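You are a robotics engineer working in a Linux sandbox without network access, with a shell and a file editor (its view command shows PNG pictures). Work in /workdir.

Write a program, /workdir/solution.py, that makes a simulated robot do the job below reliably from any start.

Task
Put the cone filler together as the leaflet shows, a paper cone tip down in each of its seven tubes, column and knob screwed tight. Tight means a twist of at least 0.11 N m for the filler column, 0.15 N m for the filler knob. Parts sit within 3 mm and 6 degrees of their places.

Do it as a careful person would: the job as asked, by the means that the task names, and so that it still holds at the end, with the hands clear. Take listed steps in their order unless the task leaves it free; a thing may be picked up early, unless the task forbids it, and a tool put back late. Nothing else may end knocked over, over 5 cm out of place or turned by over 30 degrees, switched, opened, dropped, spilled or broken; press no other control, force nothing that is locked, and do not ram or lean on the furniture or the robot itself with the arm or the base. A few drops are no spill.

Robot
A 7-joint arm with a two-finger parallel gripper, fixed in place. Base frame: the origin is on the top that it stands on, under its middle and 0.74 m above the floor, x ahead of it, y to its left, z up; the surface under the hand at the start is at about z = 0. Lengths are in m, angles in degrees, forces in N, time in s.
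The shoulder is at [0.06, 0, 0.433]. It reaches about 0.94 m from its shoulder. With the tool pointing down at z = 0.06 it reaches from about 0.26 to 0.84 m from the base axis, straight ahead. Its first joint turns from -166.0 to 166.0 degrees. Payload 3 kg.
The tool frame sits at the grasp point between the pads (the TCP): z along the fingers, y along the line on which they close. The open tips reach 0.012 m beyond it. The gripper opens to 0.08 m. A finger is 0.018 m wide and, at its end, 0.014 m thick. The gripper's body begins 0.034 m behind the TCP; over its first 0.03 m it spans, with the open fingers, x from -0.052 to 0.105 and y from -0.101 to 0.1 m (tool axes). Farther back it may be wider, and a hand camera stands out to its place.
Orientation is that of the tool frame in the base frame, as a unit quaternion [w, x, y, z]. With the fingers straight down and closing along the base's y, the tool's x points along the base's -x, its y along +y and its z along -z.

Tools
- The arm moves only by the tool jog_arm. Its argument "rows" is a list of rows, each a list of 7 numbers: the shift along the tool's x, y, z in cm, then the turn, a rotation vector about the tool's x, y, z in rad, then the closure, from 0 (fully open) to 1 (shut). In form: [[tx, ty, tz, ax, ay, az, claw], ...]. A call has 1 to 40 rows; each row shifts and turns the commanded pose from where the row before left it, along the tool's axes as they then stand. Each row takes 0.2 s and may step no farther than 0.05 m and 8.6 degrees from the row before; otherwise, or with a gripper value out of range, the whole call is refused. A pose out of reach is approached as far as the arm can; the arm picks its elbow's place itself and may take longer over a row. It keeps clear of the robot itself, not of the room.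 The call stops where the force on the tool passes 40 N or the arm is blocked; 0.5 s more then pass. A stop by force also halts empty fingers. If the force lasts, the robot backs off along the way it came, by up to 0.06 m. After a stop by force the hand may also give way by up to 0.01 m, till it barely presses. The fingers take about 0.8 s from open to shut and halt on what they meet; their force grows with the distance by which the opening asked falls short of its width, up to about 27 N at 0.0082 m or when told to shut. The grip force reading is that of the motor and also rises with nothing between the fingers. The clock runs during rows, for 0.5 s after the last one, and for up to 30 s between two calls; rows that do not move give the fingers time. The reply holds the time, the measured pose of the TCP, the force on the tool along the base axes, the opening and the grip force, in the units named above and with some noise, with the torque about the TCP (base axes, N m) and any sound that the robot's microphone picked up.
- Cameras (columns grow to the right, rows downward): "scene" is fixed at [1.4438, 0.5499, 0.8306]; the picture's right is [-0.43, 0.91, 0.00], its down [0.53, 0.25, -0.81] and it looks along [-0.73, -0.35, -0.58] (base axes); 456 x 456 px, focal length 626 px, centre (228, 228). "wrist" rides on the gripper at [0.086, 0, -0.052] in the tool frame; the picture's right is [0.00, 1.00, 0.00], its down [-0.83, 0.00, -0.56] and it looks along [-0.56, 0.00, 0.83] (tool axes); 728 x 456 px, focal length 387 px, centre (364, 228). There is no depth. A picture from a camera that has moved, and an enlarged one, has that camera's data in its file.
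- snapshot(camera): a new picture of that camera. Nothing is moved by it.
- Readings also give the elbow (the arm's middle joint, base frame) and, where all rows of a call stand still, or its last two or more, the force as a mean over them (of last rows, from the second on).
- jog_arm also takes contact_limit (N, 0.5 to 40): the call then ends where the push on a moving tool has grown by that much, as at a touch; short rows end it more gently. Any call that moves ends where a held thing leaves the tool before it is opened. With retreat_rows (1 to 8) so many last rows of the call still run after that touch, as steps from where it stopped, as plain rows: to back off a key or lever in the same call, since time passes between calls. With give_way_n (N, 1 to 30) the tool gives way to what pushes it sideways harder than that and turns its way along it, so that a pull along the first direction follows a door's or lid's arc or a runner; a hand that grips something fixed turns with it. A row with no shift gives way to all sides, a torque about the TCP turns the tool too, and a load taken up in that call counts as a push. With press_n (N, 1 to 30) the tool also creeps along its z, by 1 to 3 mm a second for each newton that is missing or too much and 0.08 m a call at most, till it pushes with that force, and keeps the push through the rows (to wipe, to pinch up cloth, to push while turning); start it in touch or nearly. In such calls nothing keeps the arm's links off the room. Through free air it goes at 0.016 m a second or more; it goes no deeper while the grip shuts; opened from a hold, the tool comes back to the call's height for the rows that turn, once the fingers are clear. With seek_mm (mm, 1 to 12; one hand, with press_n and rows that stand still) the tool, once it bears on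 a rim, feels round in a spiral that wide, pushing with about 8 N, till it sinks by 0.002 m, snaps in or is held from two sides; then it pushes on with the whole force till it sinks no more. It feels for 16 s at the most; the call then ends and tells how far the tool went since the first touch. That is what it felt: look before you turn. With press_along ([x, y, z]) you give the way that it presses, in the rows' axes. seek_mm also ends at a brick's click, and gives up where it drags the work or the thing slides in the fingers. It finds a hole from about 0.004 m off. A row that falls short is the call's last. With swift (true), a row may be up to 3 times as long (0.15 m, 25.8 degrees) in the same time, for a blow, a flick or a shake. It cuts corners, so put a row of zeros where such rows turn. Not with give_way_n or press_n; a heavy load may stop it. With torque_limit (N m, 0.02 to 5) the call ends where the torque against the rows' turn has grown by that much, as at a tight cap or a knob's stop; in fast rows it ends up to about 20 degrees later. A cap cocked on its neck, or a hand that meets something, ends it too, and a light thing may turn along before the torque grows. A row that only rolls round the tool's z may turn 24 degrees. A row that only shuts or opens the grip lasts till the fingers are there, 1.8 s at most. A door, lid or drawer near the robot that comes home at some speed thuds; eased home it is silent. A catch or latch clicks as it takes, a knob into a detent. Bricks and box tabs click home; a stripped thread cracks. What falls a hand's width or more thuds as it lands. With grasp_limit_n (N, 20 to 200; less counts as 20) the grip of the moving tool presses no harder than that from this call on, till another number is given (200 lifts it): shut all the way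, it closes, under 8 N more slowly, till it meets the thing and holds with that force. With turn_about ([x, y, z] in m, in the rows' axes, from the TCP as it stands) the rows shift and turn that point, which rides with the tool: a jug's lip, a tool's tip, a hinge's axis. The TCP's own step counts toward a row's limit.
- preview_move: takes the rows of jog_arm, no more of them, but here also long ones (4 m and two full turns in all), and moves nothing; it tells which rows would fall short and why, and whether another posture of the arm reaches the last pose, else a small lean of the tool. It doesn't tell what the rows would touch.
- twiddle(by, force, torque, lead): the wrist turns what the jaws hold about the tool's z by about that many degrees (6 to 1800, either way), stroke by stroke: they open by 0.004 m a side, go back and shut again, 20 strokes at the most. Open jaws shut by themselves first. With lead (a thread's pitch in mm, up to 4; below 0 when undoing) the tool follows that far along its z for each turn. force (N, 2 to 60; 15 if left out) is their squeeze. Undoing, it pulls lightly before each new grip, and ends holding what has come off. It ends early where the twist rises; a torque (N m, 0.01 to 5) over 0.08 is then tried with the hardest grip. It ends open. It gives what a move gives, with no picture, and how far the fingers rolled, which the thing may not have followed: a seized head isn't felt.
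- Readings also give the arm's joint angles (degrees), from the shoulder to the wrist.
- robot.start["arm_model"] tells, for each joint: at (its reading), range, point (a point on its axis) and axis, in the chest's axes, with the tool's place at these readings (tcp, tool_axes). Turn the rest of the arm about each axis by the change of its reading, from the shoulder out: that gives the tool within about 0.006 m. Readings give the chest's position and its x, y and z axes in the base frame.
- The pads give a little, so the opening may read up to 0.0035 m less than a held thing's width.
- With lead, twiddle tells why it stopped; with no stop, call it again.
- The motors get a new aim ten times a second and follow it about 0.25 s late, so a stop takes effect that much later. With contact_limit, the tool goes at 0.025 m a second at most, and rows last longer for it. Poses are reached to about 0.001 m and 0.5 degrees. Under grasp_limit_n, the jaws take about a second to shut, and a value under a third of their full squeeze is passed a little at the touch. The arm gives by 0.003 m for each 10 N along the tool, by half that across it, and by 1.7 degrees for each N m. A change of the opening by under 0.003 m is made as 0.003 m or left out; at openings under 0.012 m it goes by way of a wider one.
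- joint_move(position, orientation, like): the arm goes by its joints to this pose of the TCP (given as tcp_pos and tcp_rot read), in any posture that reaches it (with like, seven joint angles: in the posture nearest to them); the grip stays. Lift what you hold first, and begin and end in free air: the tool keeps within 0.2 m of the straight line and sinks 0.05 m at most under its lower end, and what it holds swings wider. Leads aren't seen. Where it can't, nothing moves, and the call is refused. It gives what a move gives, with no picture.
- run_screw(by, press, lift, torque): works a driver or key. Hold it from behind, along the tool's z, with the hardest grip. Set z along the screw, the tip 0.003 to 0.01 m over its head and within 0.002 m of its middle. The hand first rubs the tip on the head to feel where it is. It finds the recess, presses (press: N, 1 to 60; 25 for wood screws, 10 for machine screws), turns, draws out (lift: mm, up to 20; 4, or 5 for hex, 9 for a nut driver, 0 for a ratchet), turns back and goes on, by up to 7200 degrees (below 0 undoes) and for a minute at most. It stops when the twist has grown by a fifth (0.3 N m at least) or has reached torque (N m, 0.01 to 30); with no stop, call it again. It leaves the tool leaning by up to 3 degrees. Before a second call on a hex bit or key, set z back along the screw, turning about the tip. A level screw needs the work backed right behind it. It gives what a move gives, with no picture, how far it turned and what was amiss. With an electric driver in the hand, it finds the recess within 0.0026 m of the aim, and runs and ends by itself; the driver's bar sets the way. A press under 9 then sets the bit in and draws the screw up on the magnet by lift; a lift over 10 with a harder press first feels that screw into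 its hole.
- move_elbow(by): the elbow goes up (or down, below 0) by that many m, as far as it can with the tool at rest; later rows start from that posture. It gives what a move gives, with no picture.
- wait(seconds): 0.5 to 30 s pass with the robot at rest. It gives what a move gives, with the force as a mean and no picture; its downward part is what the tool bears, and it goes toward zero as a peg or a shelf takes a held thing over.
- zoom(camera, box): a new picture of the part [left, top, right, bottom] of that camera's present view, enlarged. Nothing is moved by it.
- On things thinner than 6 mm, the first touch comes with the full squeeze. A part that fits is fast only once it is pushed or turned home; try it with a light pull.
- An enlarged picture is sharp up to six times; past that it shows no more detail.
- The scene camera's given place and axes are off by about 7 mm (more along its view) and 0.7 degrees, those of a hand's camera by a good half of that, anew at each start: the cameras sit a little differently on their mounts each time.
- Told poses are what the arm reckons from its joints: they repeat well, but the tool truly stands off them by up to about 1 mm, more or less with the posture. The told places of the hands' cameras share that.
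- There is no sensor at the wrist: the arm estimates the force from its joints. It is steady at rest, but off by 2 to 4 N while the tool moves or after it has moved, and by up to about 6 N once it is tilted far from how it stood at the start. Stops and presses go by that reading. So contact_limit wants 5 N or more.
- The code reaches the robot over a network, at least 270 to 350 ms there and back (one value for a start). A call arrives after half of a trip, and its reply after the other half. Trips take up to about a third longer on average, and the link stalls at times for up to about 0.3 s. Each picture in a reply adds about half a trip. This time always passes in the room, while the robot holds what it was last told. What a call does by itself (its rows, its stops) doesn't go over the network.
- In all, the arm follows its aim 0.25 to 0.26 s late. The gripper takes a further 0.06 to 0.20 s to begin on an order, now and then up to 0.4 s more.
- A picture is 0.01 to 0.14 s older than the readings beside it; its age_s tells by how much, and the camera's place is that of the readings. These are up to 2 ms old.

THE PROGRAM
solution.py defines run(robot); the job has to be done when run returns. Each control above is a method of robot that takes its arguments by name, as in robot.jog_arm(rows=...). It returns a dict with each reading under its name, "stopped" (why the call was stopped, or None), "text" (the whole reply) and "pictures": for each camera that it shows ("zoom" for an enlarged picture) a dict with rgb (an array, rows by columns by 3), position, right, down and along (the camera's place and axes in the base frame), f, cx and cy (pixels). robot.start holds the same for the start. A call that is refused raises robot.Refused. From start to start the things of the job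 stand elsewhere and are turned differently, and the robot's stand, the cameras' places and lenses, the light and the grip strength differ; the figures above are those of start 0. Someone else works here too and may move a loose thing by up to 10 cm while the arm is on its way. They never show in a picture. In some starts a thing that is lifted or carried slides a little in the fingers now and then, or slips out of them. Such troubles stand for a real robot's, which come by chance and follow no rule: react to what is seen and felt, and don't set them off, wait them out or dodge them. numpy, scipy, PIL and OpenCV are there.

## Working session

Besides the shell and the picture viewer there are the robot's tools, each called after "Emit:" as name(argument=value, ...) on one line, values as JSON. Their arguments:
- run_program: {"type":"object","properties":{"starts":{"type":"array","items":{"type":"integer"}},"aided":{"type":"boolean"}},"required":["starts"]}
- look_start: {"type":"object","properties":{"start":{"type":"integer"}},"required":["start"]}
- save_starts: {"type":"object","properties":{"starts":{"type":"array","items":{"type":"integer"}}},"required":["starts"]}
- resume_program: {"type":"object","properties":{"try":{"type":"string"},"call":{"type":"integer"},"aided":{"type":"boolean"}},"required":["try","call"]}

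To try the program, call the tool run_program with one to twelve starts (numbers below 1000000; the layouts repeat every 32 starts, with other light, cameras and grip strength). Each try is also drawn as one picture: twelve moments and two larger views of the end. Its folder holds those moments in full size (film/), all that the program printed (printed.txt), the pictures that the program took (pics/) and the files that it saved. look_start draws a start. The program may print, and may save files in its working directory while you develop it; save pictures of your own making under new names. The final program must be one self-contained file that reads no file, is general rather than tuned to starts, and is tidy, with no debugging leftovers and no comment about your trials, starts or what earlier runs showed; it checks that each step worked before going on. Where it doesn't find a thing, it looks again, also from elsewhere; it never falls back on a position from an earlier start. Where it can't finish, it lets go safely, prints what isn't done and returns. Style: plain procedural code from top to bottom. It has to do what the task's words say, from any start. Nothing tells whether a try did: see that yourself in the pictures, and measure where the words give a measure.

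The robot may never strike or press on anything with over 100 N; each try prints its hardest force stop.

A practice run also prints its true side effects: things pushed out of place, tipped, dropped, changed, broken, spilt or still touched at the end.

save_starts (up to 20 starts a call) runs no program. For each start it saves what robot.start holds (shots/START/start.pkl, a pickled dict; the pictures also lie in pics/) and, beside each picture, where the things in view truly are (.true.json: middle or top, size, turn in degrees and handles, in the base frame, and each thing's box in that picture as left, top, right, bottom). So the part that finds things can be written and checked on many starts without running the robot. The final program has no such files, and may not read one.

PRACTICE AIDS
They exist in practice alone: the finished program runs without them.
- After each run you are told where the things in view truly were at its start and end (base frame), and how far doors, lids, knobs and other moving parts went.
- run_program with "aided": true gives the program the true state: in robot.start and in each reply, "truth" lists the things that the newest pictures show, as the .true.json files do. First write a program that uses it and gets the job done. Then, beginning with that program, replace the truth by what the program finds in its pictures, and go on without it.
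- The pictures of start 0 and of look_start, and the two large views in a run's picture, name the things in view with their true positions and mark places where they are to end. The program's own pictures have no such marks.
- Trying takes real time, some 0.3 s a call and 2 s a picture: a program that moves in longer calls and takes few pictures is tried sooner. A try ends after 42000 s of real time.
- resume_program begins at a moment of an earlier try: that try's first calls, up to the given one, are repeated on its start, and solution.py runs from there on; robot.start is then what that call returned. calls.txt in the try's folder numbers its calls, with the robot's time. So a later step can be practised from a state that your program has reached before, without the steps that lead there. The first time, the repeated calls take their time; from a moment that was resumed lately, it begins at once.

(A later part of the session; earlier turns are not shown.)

```bash
cd /workdir; cat src/50_motion.py src/60_survey.py
```

```text
# ---------------------------------------------------------------- moving
# The job's state is one dict: the robot, its last readings, its aim, and all that was found.

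CRUISE_HEIGHT = 0.185


def take_readings(job, reply, aim=None):
    """Notes a reply. The aim is kept where the arm got there, else it is where the arm is."""
    w, x, y, z = reply['tcp_rot']
    job['reply'] = reply
    job['place'], job['axes'] = np.array(reply['tcp_pos'], float), Rotation.from_quat([x, y, z, w]).as_matrix()
    arrived = (aim is not None and not reply['stopped'] and np.linalg.norm(aim[0] - job['place']) < 0.003
               and Rotation.from_matrix(aim[1].T @ job['axes']).magnitude() < 0.03)
    job['aim'] = aim if arrived else (job['place'], job['axes'])
    if job['held'] and ('left the tool' in str(reply['stopped']) or reply['gripper_width'] < 0.002):
        lose(job, job['held'], 'slipped out of the fingers')
    return arrived


def forget(job, part):
    job['parts'] = [other for other in job['parts'] if other is not part]


def lose(job, part, how):
    """Strikes a part off the list and reports what became of it."""
    job['held'] = None
    forget(job, part)
    raise Trouble(f"the {part['kind']} {how}")


def move(job, place, axes=None, step=0.03, **options):
    """Goes straight to a pose; tells whether it got there."""
    start, start_axes = job['aim']
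    axes = start_axes if axes is None else axes
    twist = Rotation.from_matrix(start_axes.T @ axes).as_rotvec()
    count = int(np.clip(np.ceil(max(np.linalg.norm(place - start) / step, np.linalg.norm(twist) / 0.13)), 1, 40))
    rows = [[*((start_axes @ turn(twist * k / count)).T @ (place - start) * 100 / count), *(twist / count), job['claw']]
            for k in range(count)]
    return take_readings(job, job['robot'].jog_arm(rows=np.array(rows).tolist(), **options), (np.array(place), axes))


def rise(job, height):
    return move(job, job['aim'][0] + UP * height, step=0.015)


def set_jaws(job, opening, **options):
    """Drives the jaws to an opening; returns the one that they reached."""
    job['claw'] = float(np.clip(1 - opening / 0.08, 0, 1))
    take_readings(job, job['robot'].jog_arm(rows=[[0] * 6 + [job['claw']]], **options), job['aim'])
    return job['reply']['gripper_width']


def way_to(job, goal, height, depth, points):
    """Stances and joint angles up to a height (or higher, to clear the points), across, and down to the goal."""
    start, best = stance_of(*job['aim']), (np.inf, None, None)
    near = start[3] + wrap(goal[3] - start[3])
    for extra in (0, 0.05, 0.1, 0.16):
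        if best[0] < extra * 200:
            break
        up = way_up(start, height + extra)
        for heading in (near, near - np.copysign(360, near - start[3])):
            down = way_up([*goal[:3], heading, goal[4]], height + extra)[::-1]
            middle = (up[-1] + down[0]) / 2
            outward = flat(middle[:3] - SHOULDER)
            middle[:3] += unit(outward) * max(0, 0.42 - np.linalg.norm(outward))
            for across in (between(up[-1], down[0]), between(up[-1], middle) + between(middle, down[0])):
                path = up + across + down[1:]
                cost, q = route(path, job['reply']['joint angles'], depth)
                cost += extra * 200
                if cost < best[0]:
                    rooms = np.array([leeway(job, s[:3], tool_axes(s), points) for s in path])
                    cost += (100 * np.exp(-np.maximum(rooms[1:-1], -0.01) / 0.006)).sum()
                if cost < best[0]:
                    best = (cost, path, q)
    log('way', round(best[0], 1), best[1] and round(max(s[2] for s in best[1]), 3), best[1] and mm(min(leeway(job, s[:3], tool_axes(s), points) for s in best[1])))
    return best[1:]


def follow(job, path, joints, points):
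    """Runs along a route by joint moves, each as long as stays close to it or well clear of the points."""
    def is_safe(a, b):
        for k in range(a + 1, b):
            place, axes = forward(joints[a] + (k - a) / (b - a) * (joints[b] - joints[a]))
            end = place + 0.1 * axes[:, 2]
            line = np.array([s[:3] + 0.1 * tool_axes(s)[:, 2] for s in np.linspace(path[k - 1], path[k + 1], 9)])
            astray = np.linalg.norm(line - end, axis=1).min()
            if astray > 0.006 and (astray > 0.08 or end[2] < line[:, 2].min() - 0.015 or place[2] < CRUISE_HEIGHT - 0.02
                                   or leeway(job, place, axes, points) < 0.02):
                return False
        return True

    at, farthest = 0, len(path) - 1
    while at < len(path) - 1:
        to = next(k for k in range(farthest, at, -1) if is_safe(at, k))
        place, axes = path[to][:3], tool_axes(path[to])
        try:
            reply = job['robot'].joint_move(position=place.tolist(), like=joints[to].tolist(),
                                            orientation=np.roll(Rotation.from_matrix(axes).as_quat(), 1).tolist())
            arrived = take_readings(job, reply, (place, axes))
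        except job['robot'].Refused:
            if to > at + 1:
                farthest = (at + to) // 2
                continue
            arrived = move(job, place, axes)
        if not arrived or abs(joints[to] - job['reply']['joint angles']).max() > 40:
            return arrived and to == len(path) - 1
        at, farthest = to, len(path) - 1
    return True


def travel(job, goal, height=None, depth=0.0):
    """Goes by way of a height to a stance, ready to sink on by a depth; tells whether it got there.

    If the arm leaves the plan, there is a new one. If it meets something, that stance and those like it are barred.
    """
    if height is None:
        height = CRUISE_HEIGHT + (np.linalg.norm(job['held']['offset']) if job['held'] else 0.015)
    points = obstacles(job)
    for _ in range(2 if least_strain(goal) < np.inf else 0):
        if any(gap(goal[:3], other[:3]) < 0.03 and abs(wrap(goal[3] - other[3])) < 45 for other in job['barred']):
            break
        path, joints = way_to(job, goal, height, depth, points)
        if path is None or follow(job, path, joints, points):
            return path is not None
        if job['reply']['stopped']:
            job['barred'].append(goal)
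    return False


def camera_pose(place, axes, mount):
    """Where the hand camera is; mount is its shift and turn from the told seat."""
    return place + axes @ (CAMERA_PLACE + mount[:3]), axes @ turn(mount[3:]) @ CAMERA_AXES


def facing(target, heading, lean, distance):
    """The stance in which the hand camera has the target in its middle."""
    axes = tool_axes([0, 0, 0, heading, lean])
    return np.array([*(target - axes @ (CAMERA_AXES[:, 2] * distance + CAMERA_PLACE)), heading, lean])


def look(job, at=None, enlarge=1.0):
    """A hand camera view, enlarged about a point if one is given. It is blind behind the fingers."""
    if at is None:
        picture = job['robot'].snapshot(camera='wrist')['pictures']['wrist']
    else:
        lens = job['robot'].start['pictures']['wrist']
        half = np.array([lens['cx'], lens['cy']])
        eye, axes = camera_pose(job['place'], job['axes'], job['mount'])
        middle = project({**lens, 'eye': eye, 'axes': axes}, at)
        middle = np.clip(middle, half / enlarge, 2 * half - half / enlarge)
        box = np.r_[middle - half / enlarge, middle + half / enlarge]
        picture = job['robot'].zoom(camera='wrist', box=box.tolist())['pictures']['zoom']
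    place, axes = job['place'], told_axes(picture) @ CAMERA_AXES.T
    corners = np.array([corner for box in FINGER_BOXES for corner in itertools.product(*box.T)])
    corners[:, 1] += job['reply']['gripper_width'] / 2 + 0.001
    fingers = [place + (corners * [1, side, 1]) @ axes.T for side in (-1, 1)]
    return {**make_view(picture, *camera_pose(place, axes, job['mount']), fingers), 'tool': (place, axes)}


def past_held(job, view):
    """The view, also blind behind the part in the hand."""
    if not job['held']:
        return view
    foot, frame = held_pose(job, view['tool'])
    bulk = BULK[job['held']['kind']]
    hull = np.vstack([circle(z, radius + 0.001, 24)[:, :3] for radius, top in bulk for z in (0, top)])
    return {**view, **make_view(view, view['eye'], view['axes'], view['blind'] + [foot + hull @ frame.T])}


# ---------------------------------------------------------------- finding things

# For each part: the colour that gives it away, at which height and over which radius, the share
# of that patch which must show it, and the height at which the part's foot starts out.
LOOKS = {'base': ('yellow', 0.022, 0.07, 0.5, 0.0), 'disc': ('black', 0.004, 0.06, 0.35, 0.0),
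         'dish': ('green', 0.015, 0.06, 0.5, 0.0), 'knob': ('black', 0.02, 0.012, 0.5, 0.0),
         'column': ('yellow', 0.015, 0.028, 0.3, 0.01), 'tube': ('yellow', 0.022, 0.02, 0.2, 0.006),
         'cone': ('yellow', 0.022, 0.02, 0.2, 0.006)}
TABLE_TINT = np.float32([1.27, 1.0, 0.93])
# The same for what a part may have landed on: the bare table, the base, a rack.
LANDINGS = (('table', 0.0, 0.02, 0.3, 0.0), ('yellow', 0.022, 0.02, 0.2, 0.022), ('yellow', 0.026, 0.02, 0.2, 0.026))


def remount(view, mount):
    eye, axes = camera_pose(*view['tool'], mount)
    return {**view, 'eye': eye, 'axes': axes}


def solve_mount(views, base):
    """The hand camera's true seat, from views of the base taken all round the tool's axis."""
    def misses(numbers):
        mount = numbers[:6] * spread
        seen = [remount(view, mount) for view, _ in sights]
        return np.concatenate([(view['eye'] + view['axes'] @ local - [*numbers[6:], 0]) / local[2] * [500, 500, 300]
                               for view, (_, local) in zip(seen, sights)] + [numbers[:6]])

    spread, mount = np.array([0.003] * 3 + [0.006] * 3), np.zeros(6)
    for reach in (0.02, 0.004):
        sights = []
        for view in (remount(view, mount) for view in views):
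            score, place, _ = locate([view], OUTLINE['base'], base, reach, 0.005)
            if score > 0.55:
                sights.append((view, (place - view['eye']) @ view['axes']))
        if len(sights) < 6:
            return None
        fit = least_squares(misses, [0] * 6 + [*base[:2]], loss='soft_l1', f_scale=2)
        mount, base = fit.x[:6] * spread, np.array([*fit.x[6:], 0])
        if abs(fit.fun).max() > 12:
            return None
    return mount, base


def without_cast(rgb):
    """A picture with its colour cast taken out, as judged by the table: the pinkest large thing in it."""
    smooth = cv2.GaussianBlur(rgb, (0, 0), 1).astype(np.float32) + 4
    some = smooth[::4, ::4].reshape(-1, 3)
    tints = some / some[:, 1:2]
    pink = tints[:, 0] * tints[:, 2] * (tints[:, 0] < 1.7) * (some[:, 0] > 0.4 * np.percentile(some[:, 0], 70))
    return smooth * TABLE_TINT / np.median(tints[pink > np.percentile(pink, 90) - 0.05], 0)


def colour_mask(view, colour):
    """Where the picture shows the table, yellow (as the base and wood are), green, any of these, or black."""
    r, g, b = np.moveaxis(without_cast(view['rgb']), -1, 0)
    light = np.percentile(np.maximum(r, g), 70)
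    table = (r > 1.12 * g) & (r - g > 1.15 * (g - b)) & (r > 0.25 * light)
    yellow, green = (b < 0.7 * g) & (g > 0.58 * r) & (g < 1.05 * r) & ~table, g > 1.15 * r
    masks = {'table': table, 'yellow': yellow, 'green': green, 'any': table | yellow | green,
             'black': (np.maximum(np.maximum(r, g), b) < 0.5 * light) & (r < 1.25 * g)}
    return masks[colour].astype(np.float32)


def colour_share(views, colour, cells):
    """For each cell, the share of the views in which it shows this colour."""
    total, count = 0, 1e-6
    for view in views:
        pixels = project(view, cells)
        seen = inside(view, pixels)
        total, count = total + sample(colour_mask(view, colour), pixels) * seen, count + seen
    return total / count


def round_patch(radius, step):
    patch = (gap(grid(0, radius, step), 0) <= radius).astype(np.float32)
    return patch / patch.sum()


def best_first(found):
    return sorted(found, key=lambda entry: -entry[0])


def spot(views, kind, middle, reach, count=1, looks=None):
    """The likeliest places of such parts, upright, about a middle: a list of score, place, frame."""
    colour, height, radius, least, foot = looks or LOOKS[kind]
    outline, cells = OUTLINE[kind], grid(flat(middle), reach, 0.004)
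    share = cv2.filter2D(colour_share(views, colour, cells + UP * height), -1, round_patch(radius, 0.004))
    if foot:
        share *= cv2.filter2D(colour_share(views, 'table', cells), -1, round_patch(0.016, 0.004)) < 0.35
    places = (cells[share > least][:, None] + grid(UP * foot, 0.0013, 0.0013).reshape(-1, 3)).reshape(-1, 3)
    coarse = [shrink(view, middle, 0.001) for view in views]
    scores, found = match(coarse, outline[~outline[:, 6:].any(1)][::2], places), []
    while len(found) < count + 3 and len(places):
        best = places[scores.argmax()]
        found.append(search(coarse, outline, grid(best, 0.002, 0.0007)))
        apart = gap(places, best) > 0.022
        places, scores = places[apart], scores[apart]
    if kind == 'cone':
        found = [entry for entry in found if search(views, OUTLINE['tube'], grid(entry[1], 0.003, 0.001))[0] < entry[0] - 0.1]
    return best_first(found)


def lying_pose(kind, middle, heading, slope):
    """Place and frame of a part that lies on the table with its top toward a heading."""
    heights, radii = np.array(PROFILE[kind])
    frame = spin(heading) @ tip(90 - slope)
    return flat(middle - frame[:, 2] * heights[-1] / 2) - UP * (radii * frame[2, 0] + heights * frame[2, 2]).min(), frame


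def middle_of(part):
    return part['place'] + part['frame'][:, 2] * BULK[part['kind']][-1][1] / 2


def hidden_patch(kind, heading, slope, ray, step):
    """What a lying part hides of the level plane at half its height, seen along a ray, on a grid about its middle."""
    heights, radii = PROFILE[kind]
    size, (place, frame) = round(0.08 / step), lying_pose(kind, np.zeros(3), heading, slope)
    rings = [place - UP * max(radii) + circle(z, r, 24)[:, :3] @ frame.T for z, r in zip(heights, radii)]
    patch = np.zeros((8 * size + 4, 8 * size + 4), np.uint8)
    for points in map(np.vstack, zip(rings, rings[1:])):
        pixels = (points - np.outer(points[:, 2] / ray[2], ray))[:, 1::-1] / step * 4 + 4 * size + 2
        cv2.fillConvexPoly(patch, cv2.convexHull(pixels.astype(np.int32)), 255)
    return cv2.resize(patch, None, fx=0.25, fy=0.25, interpolation=cv2.INTER_AREA) / 255


def spot_lying(views, kind, middle, reach, step, headings, count=1):
    """Where such parts lie, by their shape with bare table on both sides: a list of score, place, frame.

    The steel column shows against any colour. The foot of a tube or a cone is its darker end.
    """
    cells = grid(flat(middle) + UP * max(PROFILE[kind][1]), reach + 0.08, step)
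    bare = colour_share(views, 'any' if kind == 'column' else 'table', cells).astype(np.float32)
    merit, angles = np.full(bare.shape, -1.0), np.zeros((*bare.shape, 2))
    for heading, slope in itertools.product(headings, REST_SLOPES[kind]):
        on = np.mean([hidden_patch(kind, heading, slope, view['eye'] - middle, step) for view in views], 0)
        beside = cv2.dilate(on, (round_patch(0.004, step) > 0).astype(np.uint8)) - on
        sides = [beside * (grid(0, 0.08, step) @ spin(heading)[:, 1] * side > 0) for side in (-1, 1)]
        left, right = (cv2.filter2D(bare, -1, side / side.sum() - on / on.sum()) for side in sides)
        score = (np.minimum(left, right) + (left + right) / 2) / 2
        angles[score > merit], merit = (heading, slope), np.maximum(merit, score)
    merit[gap(cells, middle) > reach], found = -1, []
    for _ in range(count):
        k = np.unravel_index(merit.argmax(), merit.shape)
        poses = [lying_pose(kind, cells[k], *(angles[k] + [flip, 0])) for flip in ((0,) if kind in SCREWED else (0, 180))]
        feet = [flat(place + np.outer([0.004, 0.006, 0.008], frame[:, 2])) + UP * 1.8 * PROFILE[kind][1][0] for place, frame in poses]
        shades = [sum(sample(view['smooth'], project(view, foot)[None]).sum() for view in views) for foot in feet]
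        found.append((merit[k], *poses[np.argmin(shades)]))
        merit[gap(cells, cells[k]) < 0.035] = -1
    return found


def fit_lying_column(views, part):
    """Moves the lying column until there is colour round it and none on it: score, place, frame.

    It may rest on other things. Its height and slope take two views to tell.
    """
    def pose(scaled):
        v = scaled * spread
        frame = spin(v[3]) @ part['frame'] @ tip(v[4])
        return middle_of(part) + v[:3] - frame[:, 2] * length / 2, frame

    def shortfall(scaled):
        place, frame = pose(scaled)
        on, beside = (np.mean([sample(mask, trace(view, points, place[None], frame)[0]) for view, mask in zip(views, masks)])
                      for points in (ON_COLUMN, BY_COLUMN))
        return on - beside + 0.001 * scaled @ scaled

    length, stereo, scaled = BULK['column'][-1][1], len(views) > 1, np.zeros(5)
    spread = np.array([0.004, 0.004, 0.008 * stereo, 4, 8 * stereo])
    for blur in (0.004, 0.002, 0.001):
        masks = [cv2.GaussianBlur(colour_mask(view, 'any'), (0, 0), blur * view['f'] / np.linalg.norm(view['eye'] - part['place']))
                 for view in views]
        fit = minimize(shortfall, scaled, method='Nelder-Mead', options={'initial_simplex': scaled + np.eye(6, 5)})
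        scaled = fit.x
    return -fit.fun, *pose(scaled)


def pin_down(views, part, reach):
    """Finds a part within reach of where it was: score, place, frame."""
    if part['kind'] == 'column' and is_lying(part):
        return fit_lying_column(views, part)
    if part['frame'][2, 2] < -0.5:
        score, place, _ = locate(views, KNOB_ON_ITS_HEAD, flat(part['place']), reach, 2e-5)
        return score, *lying_pose('knob', place, bearing(place - SHOULDER), -89)
    if is_lying(part):
        headings = bearing(part['frame'][:, 2]) + (np.arange(-10, 10.1, 0.5) if part['kind'] in SLIM else np.arange(0, 360, 5))
        return spot_lying(views, part['kind'], middle_of(part), reach, 0.0007, headings)[0]
    return locate(views, OUTLINE[part['kind']], part['place'], reach, 2e-5)
```

```bash
cd /workdir; cat src/70_work.py src/75_pick.py
```

```text
def depth_behind(mask):
    """For each cell of a square grid, over how many cells the mask covers the line to it from the grid's middle."""
    middle = (len(mask) - 1) / 2
    offsets = np.indices(mask.shape) - middle
    hits = [ndimage.map_coordinates(mask, middle + offsets * share, order=0) for share in np.linspace(0, 1, 100)]
    return np.mean(hits, 0) * np.hypot(*offsets)


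def map_table(views, middle, parts):
    """Points on whatever else covers the table, and the roomiest bare spots near the filler.

    Wood is as high as the racks. All else is taken to rise like the leaflet, from the edge that faces the filler.
    """
    cells, square = grid(flat(middle), 0.6, 0.01), np.ones((3, 3))
    bare = ndimage.binary_opening(colour_share(views, 'table', cells) > 0.1, square)
    if not bare.any():
        raise Trouble('the table was not made out')
    corners = cv2.convexHull(np.argwhere(bare)[:, ::-1].astype(np.int32))
    covered = (cv2.fillConvexPoly(np.zeros(bare.shape, np.uint8), corners, 1) > 0) & ~bare
    covered &= ((cells < STAND[0]) | (cells > STAND[1])).any(2)
    room = ndimage.distance_transform_edt(bare) * 0.01
    for place, radius, _ in (cylinder for part in parts if part['state'] != 'held' for cylinder in footprint(part) + holder(part)):
        covered &= gap(cells, place) > radius + 0.015
        room = np.minimum(room, gap(cells, place) - radius)
    covered, wood = ndimage.binary_opening(covered, square), colour_share(views, 'yellow', cells + UP * HOLDER[1]) > 0.6
    depth = depth_behind(ndimage.binary_opening(covered & ~wood, square)) * 0.01
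    heights = covered * np.where(wood, HOLDER[1], np.clip(2 * depth, HOLDER[1], 0.28))
    merit = np.minimum(room, 0.09) - np.maximum(abs(gap(cells, SHOULDER) - 0.5) - 0.14, 0) - gap(cells, middle) / 20
    merit[(gap(cells, middle) > 0.22) | (depth > 0.03)], spots = -1, []
    for _ in range(6):
        spots.append(cells[np.unravel_index(merit.argmax(), merit.shape)])
        merit[gap(cells, spots[-1]) < 0.04] = -1
    return (cells + heights[..., None] * UP)[covered], spots


# ---------------------------------------------------------------- looking the table over
# A part is 'loose' where it was laid out, a 'stray' anywhere else, 'held', or 'set' in the filler.

STEPS = [('column', None), ('disc', None), *(('tube', k) for k in range(7)), *(('cone', k) for k in range(7)),
         ('dish', None), ('knob', None)]
COUNT = {'disc': 1, 'dish': 1, 'tube': 7, 'cone': 7, 'knob': 1, 'column': 1}
# Height of each part's foot in the finished filler, and of the mouth that it has to find.
SEAT = {'base': 0.0, 'column': BASE_TOP, 'disc': 0.062, 'tube': 0.01, 'cone': 0.0145, 'dish': 0.116, 'knob': 0.142}
MOUTH = {'column': 0.034, 'disc': 0.152, 'tube': 0.066, 'cone': 0.115, 'dish': 0.152, 'knob': 0.152}
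# The least score of a part from afar, from close by, on its side, and in the filler.
LIKELY = {'disc': 0.6, 'dish': 0.55, 'tube': 0.42, 'cone': 0.42, 'knob': 0.7, 'column': 0.35}
SURE = {'disc': 0.5, 'dish': 0.5, 'tube': 0.45, 'cone': 0.55, 'knob': 0.7, 'column': 0.45}
LYING = {'tube': 0.38, 'cone': 0.38, 'knob': 0.6, 'column': 0.55}
IN_PLACE = {'disc': 0.6, 'dish': 0.55, 'tube': 0.5, 'cone': 0.77, 'knob': 0.6, 'column': 0.42}


def least_score(part):
    return (LYING if is_lying(part) else SURE)[part['kind']]


def parts_of(job, kind, state):
    return [part for part in job['parts'] if part['kind'] == kind and part['state'] == state]


def missing(job, kind):
    return COUNT[kind] - sum(part['kind'] == kind for part in job['parts'])


def part_in(job, kind, hole=None):
    return next((part for part in parts_of(job, kind, 'set') if part['hole'] == hole), None)


def is_set(job, kind, hole=None):
    return part_in(job, kind, hole) is not None


def seat_of(job, kind, hole):
    base = job['base']
    return base['place'] + UP * SEAT[kind] + (0 if hole is None else base['frame'] @ HOLES[hole])


def lifted(outline, height):
    return outline + np.r_[0, 0, height, np.zeros(6)]


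def overviews(job, middle):
    """Views from high above that cover the table about a middle; other ones after each setback."""
    out, swing, views = unit(flat(middle - SHOULDER)), (0, 25, -25)[job['setbacks'] % 3], []
    for ahead, aside, heading, lean in ((0.2, 0.08, 0, 15), (0.02, -0.08, 0, 28), (0.02, 0.1, 180, 34), (-0.12, -0.05, 180, 18)):
        target = flat(middle) + ahead * out + aside * np.cross(UP, out)
        if any(travel(job, facing(target, bearing(out) + heading + angle, lean, 0.58), 0.33) for angle in (swing, 0)):
            views.append(past_held(job, look(job)))
    if not views:
        raise Trouble('the table could not be looked over')
    return views


def closer_views(job, target, distance, enlarge=1.0, count=2):
    """Views of a target from well apart, as far as the arm can take them."""
    points, radial, views, taken = obstacles(job), bearing(target - SHOULDER), [], []
    stances = [facing(target, radial + heading, lean, distance) for heading in range(-180, 180, 20) for lean in (10, 20, 35)]
    costs = [crowding(s, 0.08, around(points, s[:3])) + s[4] / 6 for s in stances]
    for stance in (stances[k] for k in np.argsort(costs) if costs[k] < 25):
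        if len(views) < count and all(abs(wrap(stance[3] - other)) > 50 for other in taken) and travel(job, stance):
            views.append(past_held(job, look(job, target, enlarge)))
            taken.append(stance[3])
    return views


def calibrate(job, base):
    """Circles over the base to learn how the hand camera sits; returns the views."""
    views, radial = [], bearing(base - SHOULDER)
    for height, enlarge, headings in ((0.125, 1.0, (180, 90, 0, -90)), (0.23, 1.7, (-90, 0, 90, 180))):
        for heading in headings:
            if travel(job, np.array([*base[:2], height, radial + heading, 0]), height if views else 0.28):
                views.append(look(job, base + UP * BASE_TOP, enlarge))
    solved = solve_mount(views, base)
    if solved is None:
        raise Trouble('the hand camera could not be calibrated')
    job['mount'] = solved[0]
    return [remount(view, job['mount']) for view in views]


def find_base(job, views):
    """Finds the bare base and calibrates the hand camera on it; returns the close views."""
    found = best_first(entry for view in views for entry in spot([view], 'base', SHOULDER, 0.75))
    if not found or found[0][0] < 0.5:
        raise Trouble('the base was not found')
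    close = calibrate(job, found[0][1])
    _, place, frame = locate(close, OUTLINE['base'], found[0][1], 0.025)
    job['base'] = {'kind': 'base', 'place': place, 'frame': frame, 'state': 'set', 'hole': None}
    job['parts'] = [job['base']]
    return close


def follow_filler(job, views, guess):
    """Finds the filler near a guess and, if it has moved, moves its parts along."""
    base = job['base']
    outlines = [OUTLINE['base']] + [lifted(OUTLINE['disc'], SEAT['disc'])] * is_set(job, 'disc')
    if is_set(job, 'dish'):
        outlines = [OUTLINE['base'][:40], lifted(OUTLINE['dish'], SEAT['dish'])]
    elif len(parts_of(job, 'tube', 'set')) > 3:
        outlines = [outline[:40] for outline in outlines] + [holes(MOUTH['cone'], 0.0097, 12)]
    score, place, frame = locate(views, np.vstack(outlines), guess, 0.012)
    angle = wrap(bearing(frame[:, 0]) - bearing(base['frame'][:, 0]), PITCH)
    log('filler', round(score, 2), mm(place - base['place']), round(angle, 1))
    if score < 0.25:
        raise Trouble('the filler was not found')
    if gap(place, base['place']) > 0.0015 or abs(angle) > 1.5:
        base.update(place=flat(place) + UP * base['place'][2], frame=spin(angle) @ base['frame'])
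        for part in (part for part in job['parts'] if part['state'] == 'set'):
            part['place'] = seat_of(job, part['kind'], part['hole'])


def review_filler(job, guess):
    """Looks what is in the filler: the tubes and cones until they are covered, and the part that is due."""
    views = closer_views(job, flat(guess) + UP * 0.08, 0.3, 1.5, 3)
    if len(views) < 2:
        raise Trouble('the filler could not be looked at')
    follow_filler(job, views, guess)
    if not job['covered']:
        job['parts'] = [part for part in job['parts'] if part['state'] != 'set' or part['hole'] is None]
    for k, (kind, hole) in enumerate(STEPS):
        due = (is_set(job, 'tube', hole) if kind == 'cone' else is_set(job, 'disc') if kind == 'tube'
               else all(is_set(job, *step) for step in STEPS[:k]))
        if due and not is_set(job, kind, hole) and missing(job, kind):
            seat, coarse = seat_of(job, kind, hole), [shrink(view, guess + UP * 0.12, 0.0005) for view in views]
            if kind == 'cone':
                seat = flat(part_in(job, 'tube', hole)['place']) + UP * seat[2]
            places = np.array([grid(seat + UP * height, 0.0035, 0.0005) for height in np.arange(-0.012, 0.045, 0.001)])
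            score, place, frame = search(coarse, OUTLINE[kind][:28 if kind == 'cone' else None], places)
            log('review', kind, hole, round(score, 2), mm(place - seat))
            if score > IN_PLACE[kind] and place[2] > seat[2] - 0.005:
                seated = place[2] < seat[2] + 0.005 or kind in SCREWED
                job['parts'].append({'kind': kind, 'place': place, 'frame': frame, 'hole': hole,
                                     'state': 'set' if seated else 'stray'})


def is_apart(job, place, margin):
    return all(gap(place, middle) > radius + margin for part in job['parts'] if part['state'] != 'held'
               for middle, radius, _ in footprint(part))


def is_walled_off(job, place):
    """Whether a place lies on or behind something tall, as seen from the filler."""
    tall = job['fixed'][job['fixed'][:, 2] > 0.11]
    return gap(np.linspace(job['base']['place'], place, 30)[:, None], tall).min() < 0.05


def note_loose(job, views, kind, middle, reach, least):
    """Lists anew those parts of a kind that stand about loose."""
    job['parts'] = [part for part in job['parts'] if part['kind'] != kind or part['state'] != 'loose']
    count = missing(job, kind)
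    if count:
        found = spot(views, kind, middle, reach, count + (10 if kind == 'cone' else 3))
        found = [entry for entry in found if is_apart(job, entry[1], 0.02)]
        log(kind, [round(float(e[0]), 2) for e in found], [mm(e[1]) for e in found[:count]])
        job['parts'] += [{'kind': kind, 'place': place, 'frame': frame, 'state': 'loose'}
                         for score, place, frame in found[:count] if score > least]


def check_stray(job, guess):
    """Lists a part that a closer look finds near a guess. From afar, a knob looks much the same whichever way up it is."""
    close = closer_views(job, middle_of(guess), 0.28, 1.3)
    poses = [(guess['place'], guess['frame'])]
    if guess['kind'] == 'knob':
        poses = [lying_pose('knob', middle_of(guess), 0, slope) for slope in (90, -90, 0)]
    for place, frame in poses if close else []:
        part = {'kind': guess['kind'], 'place': place, 'frame': frame, 'state': 'stray'}
        score, part['place'], part['frame'] = pin_down(close, part, 0.02)
        log('stray', part['kind'], round(float(score), 2), mm(middle_of(part)), is_lying(part) and round(bearing(part['frame'][:, 2])))
        if score > least_score(part) and (part['kind'] == 'column' or is_apart(job, middle_of(part), 0)):
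            job['parts'].append(part)
            return


def note_strays(job, views, kind):
    """Looks for small parts that stand or lie where they fell. Only the column is told apart on top of another part."""
    middle = job['base']['place']
    standing = [entry for looks in LANDINGS for entry in spot(views, kind, middle, 0.5, 10, looks)
                if kind == 'column' or is_apart(job, entry[1], 0.003)]
    lying = spot_lying(views, kind, middle, 0.5, 0.002, np.arange(0, 360, 4 if kind in SLIM else 30), 12)
    standing, lying = (best_first(entry for entry in found if not is_walled_off(job, entry[1])) for found in (standing, lying))
    for score, place, frame in best_first(standing[:3] + lying[:3]):
        guess = {'kind': kind, 'place': place, 'frame': frame}
        known = any(gap(middle_of(guess), middle_of(other)) < 0.008 + 0.02 * is_lying(guess)
                    for other in job['parts'] if other['state'] == 'stray')
        if missing(job, kind) and score > 0.33 and not known:
            check_stray(job, guess)


def rack_of(job, kind):
    """A list with the middle of those parts of a kind that stand together, if any do."""
    places = np.array([part['place'] for part in parts_of(job, kind, 'loose')])
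    return [places[gap(places, places[0]) < 0.14].mean(0)] if len(places) else []


def take_stock(job, views, more):
    """Lists the parts on the table and the clutter, with a closer look at the racks."""
    def chart():
        clutter, job['spots'] = map_table([*views, *more], job['base']['place'], job['parts'])
        job['fixed'] = np.vstack([clutter, robot_stand()])

    for kind in COUNT:
        note_loose(job, views, kind, job['base']['place'], 0.5, LIKELY[kind])
    chart()
    for kind, known in job['racks'].items():
        for rack in known + rack_of(job, kind) if missing(job, kind) or rack_of(job, kind) else []:
            close = closer_views(job, rack + UP * 0.07, 0.33)
            if close:
                note_loose(job, close, kind, rack, 0.2, LIKELY[kind] + 0.1)
            if rack_of(job, kind):
                job['racks'][kind] = rack_of(job, kind)
                break
    for knob in parts_of(job, 'knob', 'loose') if job['setbacks'] else []:
        forget(job, knob)
        check_stray(job, knob)
    for kind in PROFILE:
        if missing(job, kind):
            note_strays(job, views, kind)
    chart()


def survey(job):
    """Finds the filler, what is in it, and all else."""
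    picture = job['robot'].snapshot(camera='scene')['pictures']['scene']
    scene = make_view(picture, np.array(picture['position'], float), told_axes(picture))
    if job['base']:
        views, close = overviews(job, job['base']['place']), []
        coarse = [shrink(view, job['base']['place'], 0.002) for view in views]
        job['parts'] = [part for part in job['parts'] if part['state'] in ('set', 'held')]
        review_filler(job, search(coarse, OUTLINE['base'][:40], grid(job['base']['place'], 0.14, 0.002))[1])
    else:
        found = spot([scene], 'base', SHOULDER, 0.75)
        views = overviews(job, found[0][1] if found else job['place'])
        close = find_base(job, views)
        views = [remount(view, job['mount']) for view in views]
    take_stock(job, views, [*close, scene])


# ---------------------------------------------------------------- picking up

# Height of the grip over the part's foot, the part's width there, and the opening on the way in.
GRIP = {'column': (0.0975, 0.014, 0.03), 'disc': (0.0185, 0.03, 0.045), 'tube': (0.1, 0.019, 0.028),
        'cone': (0.092, 0.0115, 0.022), 'dish': (0.0245, 0.03, 0.045), 'knob': (0.02, 0.031, 0.044)}
# Height of the part's foot when it is let go on the filler, and the opening that lets it go.
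RELEASE = {'column': (0.028, 0.024), 'disc': (0.103, 0.04), 'tube': (0.016, 0.024),
           'cone': (0.045, 0.02), 'dish': (0.117, 0.04), 'knob': (0.15, 0.044)}
# How high the hand stops over a grip, and the foot of a part over the filler, before they sink straight down.
HOVER, OVER_FILLER = 0.07, 0.175
MOST_LEAN = {'column': 35, 'disc': 42, 'tube': 49, 'cone': 49, 'dish': 35, 'knob': 35}
ENLARGE = {'disc': 1.0, 'dish': 1.0, 'column': 1.4, 'tube': 1.5, 'cone': 1.5, 'knob': 1.7}


def ranked_stances(points, place, opening, lean, depth=HOVER, headings=None, favourite=0):
    """Stances in which the tool sinks to a place by a depth, and their costs: the roomiest and easiest first."""
    radial, points = bearing(place - SHOULDER), around(points, place)
    headings = radial + np.arange(-180, 180, 12) if headings is None else headings
    stances = [np.array([*place, heading, lean]) for heading in headings]
    costs = [crowding(s, opening, points) + abs(wrap(s[3] - radial - favourite)) / (30 if favourite else 180) for s in stances]
    options = [(costs[k] + descents(raised(stances[k], depth), depth)[1].min(initial=50), stances[k])
               for k in np.argsort(costs)[:8] if costs[k] < np.inf]
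    return sorted(options, key=lambda option: option[0])


def cheapest(options, limit=200):
    """The stances of a list of costs and stances, the best first, without those that would hit something."""
    log('cheapest', [(round(float(c), 1), s.round(2).tolist()) for c, s in sorted(options, key=lambda option: option[0])[:2]])
    return [stance for cost, stance in sorted(options, key=lambda option: option[0]) if cost < limit]


def seat_stances(job, part, seat, place, lean, headings=None):
    """Stances in which to let a part go at its seat. The column is in the way of those beside it only."""
    kind = part['kind']
    points = obstacles(job, [part] + ([] if kind in ('tube', 'cone') else parts_of(job, 'column', 'set')))
    height, opening = RELEASE[kind]
    return ranked_stances(points, place, opening, lean, OVER_FILLER - height, headings, 100 if kind in SCREWED else 0)


def grip_stances(job, part, seat):
    """Costs and stances that take a part, with a lean that also suits its seat on the filler."""
    kind, options = part['kind'], []
    height, _, opening = GRIP[kind]
    points = obstacles(job, [part])
    for lean in range(-14, MOST_LEAN[kind] + 1, 7):
        ends = seat_stances(job, part, seat, flat(seat) + UP * (RELEASE[kind][0] + height), lean)
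        lift = 0 if kind in SLIM else 0.007 * np.sin(np.radians(abs(lean)))
        slant = max(lean / 12, -lean / 3) * (1 if kind in ('tube', 'cone') else 3)
        options += [(cost + ends[0][0] + slant, stance)
                    for cost, stance in ranked_stances(points, part['place'] + UP * (height + lift), opening, lean)[:5] if ends]
    log('grips', [(round(float(c), 1), s[3:].round().tolist()) for c, s in sorted(options, key=lambda option: option[0])[:3]])
    return options


def moved_with(stance, before, after):
    """A stance at a part, once that is elsewhere. It turns along with a lying part."""
    angle = wrap(bearing(after['frame'][:, 2]) - bearing(before['frame'][:, 2])) if is_lying(before) else 0
    return np.array([*(after['place'] + spin(angle) @ (stance[:3] - before['place'])), stance[3] + angle, stance[4]])


def sight(job, part, reach, earlier=()):
    """Looks for a part close to where it was, with the help of earlier views; returns the view.

    A lying knob shows the hand nothing but its round top, which says less than the views that found it.
    """
    kind = part['kind']
    if kind == 'knob' and is_lying(part):
        return None
    view = look(job) if is_lying(part) else look(job, part['place'] + UP * (GRIP[kind][0] * 0.8), ENLARGE[kind])
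    score, place, frame = pin_down([view], part, reach)
    if earlier and not is_lying(part) and gap(place, part['place']) < 0.003:
        _, place, frame = refine([view, *earlier], OUTLINE[kind], place, frame, 2e-5)
    log('sight', kind, round(float(score), 2), mm(place - part['place']), mm(place))
    if score < least_score(part) - (0.15 if earlier else 0) or gap(place, part['place']) > 0.04:
        raise Trouble(f'the {kind} is not where it was')
    part['place'], part['frame'] = place, frame
    return view


def shut_on(job, kind):
    """Closes the jaws on a part: on paper as lightly as they can, else with all their force."""
    width = set_jaws(job, 0, grasp_limit_n=20 if kind == 'cone' else 200)
    if not max(-0.006, -GRIP[kind][1] / 2) < width - GRIP[kind][1] < 0.003:
        set_jaws(job, GRIP[kind][2])
        raise Trouble(f'the jaws missed the {kind}')


def pick_up(job, part, stances):
    """Takes a part in the first of these stances that the arm gets to; returns that stance."""
    kind, before = part['kind'], dict(part)
    set_jaws(job, GRIP[kind][2])
    planned = next((stance for stance in stances[:6] if travel(job, raised(stance, HOVER), depth=HOVER)), None)
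    if planned is None:
        raise Trouble(f'the {kind} is out of reach')
    view = sight(job, part, 0.015)
    stance = raised(moved_with(planned, before, part), BULK[kind][-1][1] + 0.024 - GRIP[kind][0])
    move(job, stance[:3], tool_axes(stance))
    sight(job, part, 0.003, [view])
    stance = moved_with(planned, before, part)
    if not any(move(job, stance[:3], tool_axes(stance), step=0.004, contact_limit=8) for _ in range(2)):
        raise Trouble(f'the hand met something on its way down to the {kind}')
    shut_on(job, kind)
    job['fixed'] = np.vstack([job['fixed'], *(pillar(*cylinder) for cylinder in holder(part))])
    part.update(state='held', knocked=is_lying(part), offset=job['axes'].T @ (part['place'] - job['place']) * [1, 0, 1],
                turn=job['axes'].T @ part['frame'])
    job['held'] = part
    move(job, job['aim'][0] + UP * 0.035, step=0.01)
    return stance


def hand_view(view, kind):
    """A view given in the tool's frame, where a held part stands still. Slim parts show in front of the fingers."""
    place, axes = view['tool']
    fingers = [] if kind in SLIM else [(cloud - place) @ axes for cloud in view['blind']]
    return make_view(view, (view['eye'] - place) @ axes, axes.T @ view['axes'], fingers)


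def lean_in_hand(frame):
    """The hand's lean at which a part with this frame in the hand is upright."""
    return np.degrees(np.arctan2(frame[0, 2], -frame[2, 2]))


def held_outline(held):
    return KNOB_ASLANT if held['kind'] == 'knob' and lean_in_hand(held['turn']) > 15 else HELD_OUTLINE[held['kind']]


def likeliest_hold(views, held):
    """Tries how the held part may have slid or pivoted; returns the offset and turn that suit the views best.

    A part that slid looks much like one that pivoted, which it seldom does unless it met something.
    """
    coarse, whole = [shrink(view, np.zeros(3), 0.0005) for view in views], held_outline(held)
    outline = whole[~whole[:, 6:].any(1)]
    best = (match(coarse, outline, held['offset'], held['turn'])[0] + 0.1, held['offset'], held['turn'])
    hangs = held['kind'] in ('tube', 'cone') and not held['knocked']
    sideways = [0.0] if hangs else np.arange(-0.008, 0.0081, 0.001)
    aside, along = (a.ravel() for a in np.meshgrid(sideways, np.arange(-0.02, 0.04, 0.0005)))
    for pitch in [0.0] if hangs else np.arange(-24, 24.1, 0.75):
        frame = tip(pitch) @ held['turn']
        offsets = tip(pitch) @ held['offset'] + np.outer(aside, np.cross([0, 1, 0], frame[:, 2])) - np.outer(along, frame[:, 2])
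        doubt = abs(aside) * 10 + abs(pitch) * 0.003 + (0 if held['knocked'] else 0.12 * (abs(pitch) > 1) + 0.06 * (along < -0.002))
        scores = match(coarse, outline, offsets, frame) - doubt
        if scores.max() > best[0] and lean_in_hand(frame) < 52:
            best = (scores.max(), offsets[scores.argmax()], frame)
    return search(coarse, whole, *best[1:])[1:]


def fit_hold(views, held, offset, frame):
    """Fits a near guess of the held part's offset and turn to the views."""
    def pose(v):
        return v[:3] + turn(v[3:6]) @ offset, turn(v[3:6]) @ frame @ spin(v[6])

    spread = [0.0003, 0.0003, 0.0005] + ([0.002] * 3 if held['kind'] == 'knob' else [0.005, 0.008, 0.005]) + [3]
    numbers, _ = fit_edges(lambda v: [(view, held_outline(held), *pose(v)) for view in views], np.zeros(7), spread)
    return pose(numbers)


def check_hold(job):
    """Looks how the part lies in the fingers, twice if it seems to have moved; returns the view past it."""
    held, view = job['held'], look(job)
    views = [hand_view(view, held['kind'])]
    offset, frame = likeliest_hold(views, held)
    if np.linalg.norm(offset - held['offset']) > 0.0025:
        rise(job, 0.04)
        view = look(job)
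        views.append(hand_view(view, held['kind']))
        offset, frame = likeliest_hold(views, held)
    offset, frame = fit_hold(views, held, offset, frame)
    log('held', held['kind'], len(views), 'score %.2f' % match([shrink(v, np.zeros(3), 0.0005) for v in views], held_outline(held), offset, frame)[0], 'moved', mm(offset - held['offset']), 'turned', np.degrees(Rotation.from_matrix(frame @ held['turn'].T).as_rotvec()).round(1), 'offset', mm(offset), 'SLID' * int(np.linalg.norm(offset - held['offset']) > 0.0025))
    held.update(offset=offset, turn=frame, knocked=False)
    return past_held(job, view)
```

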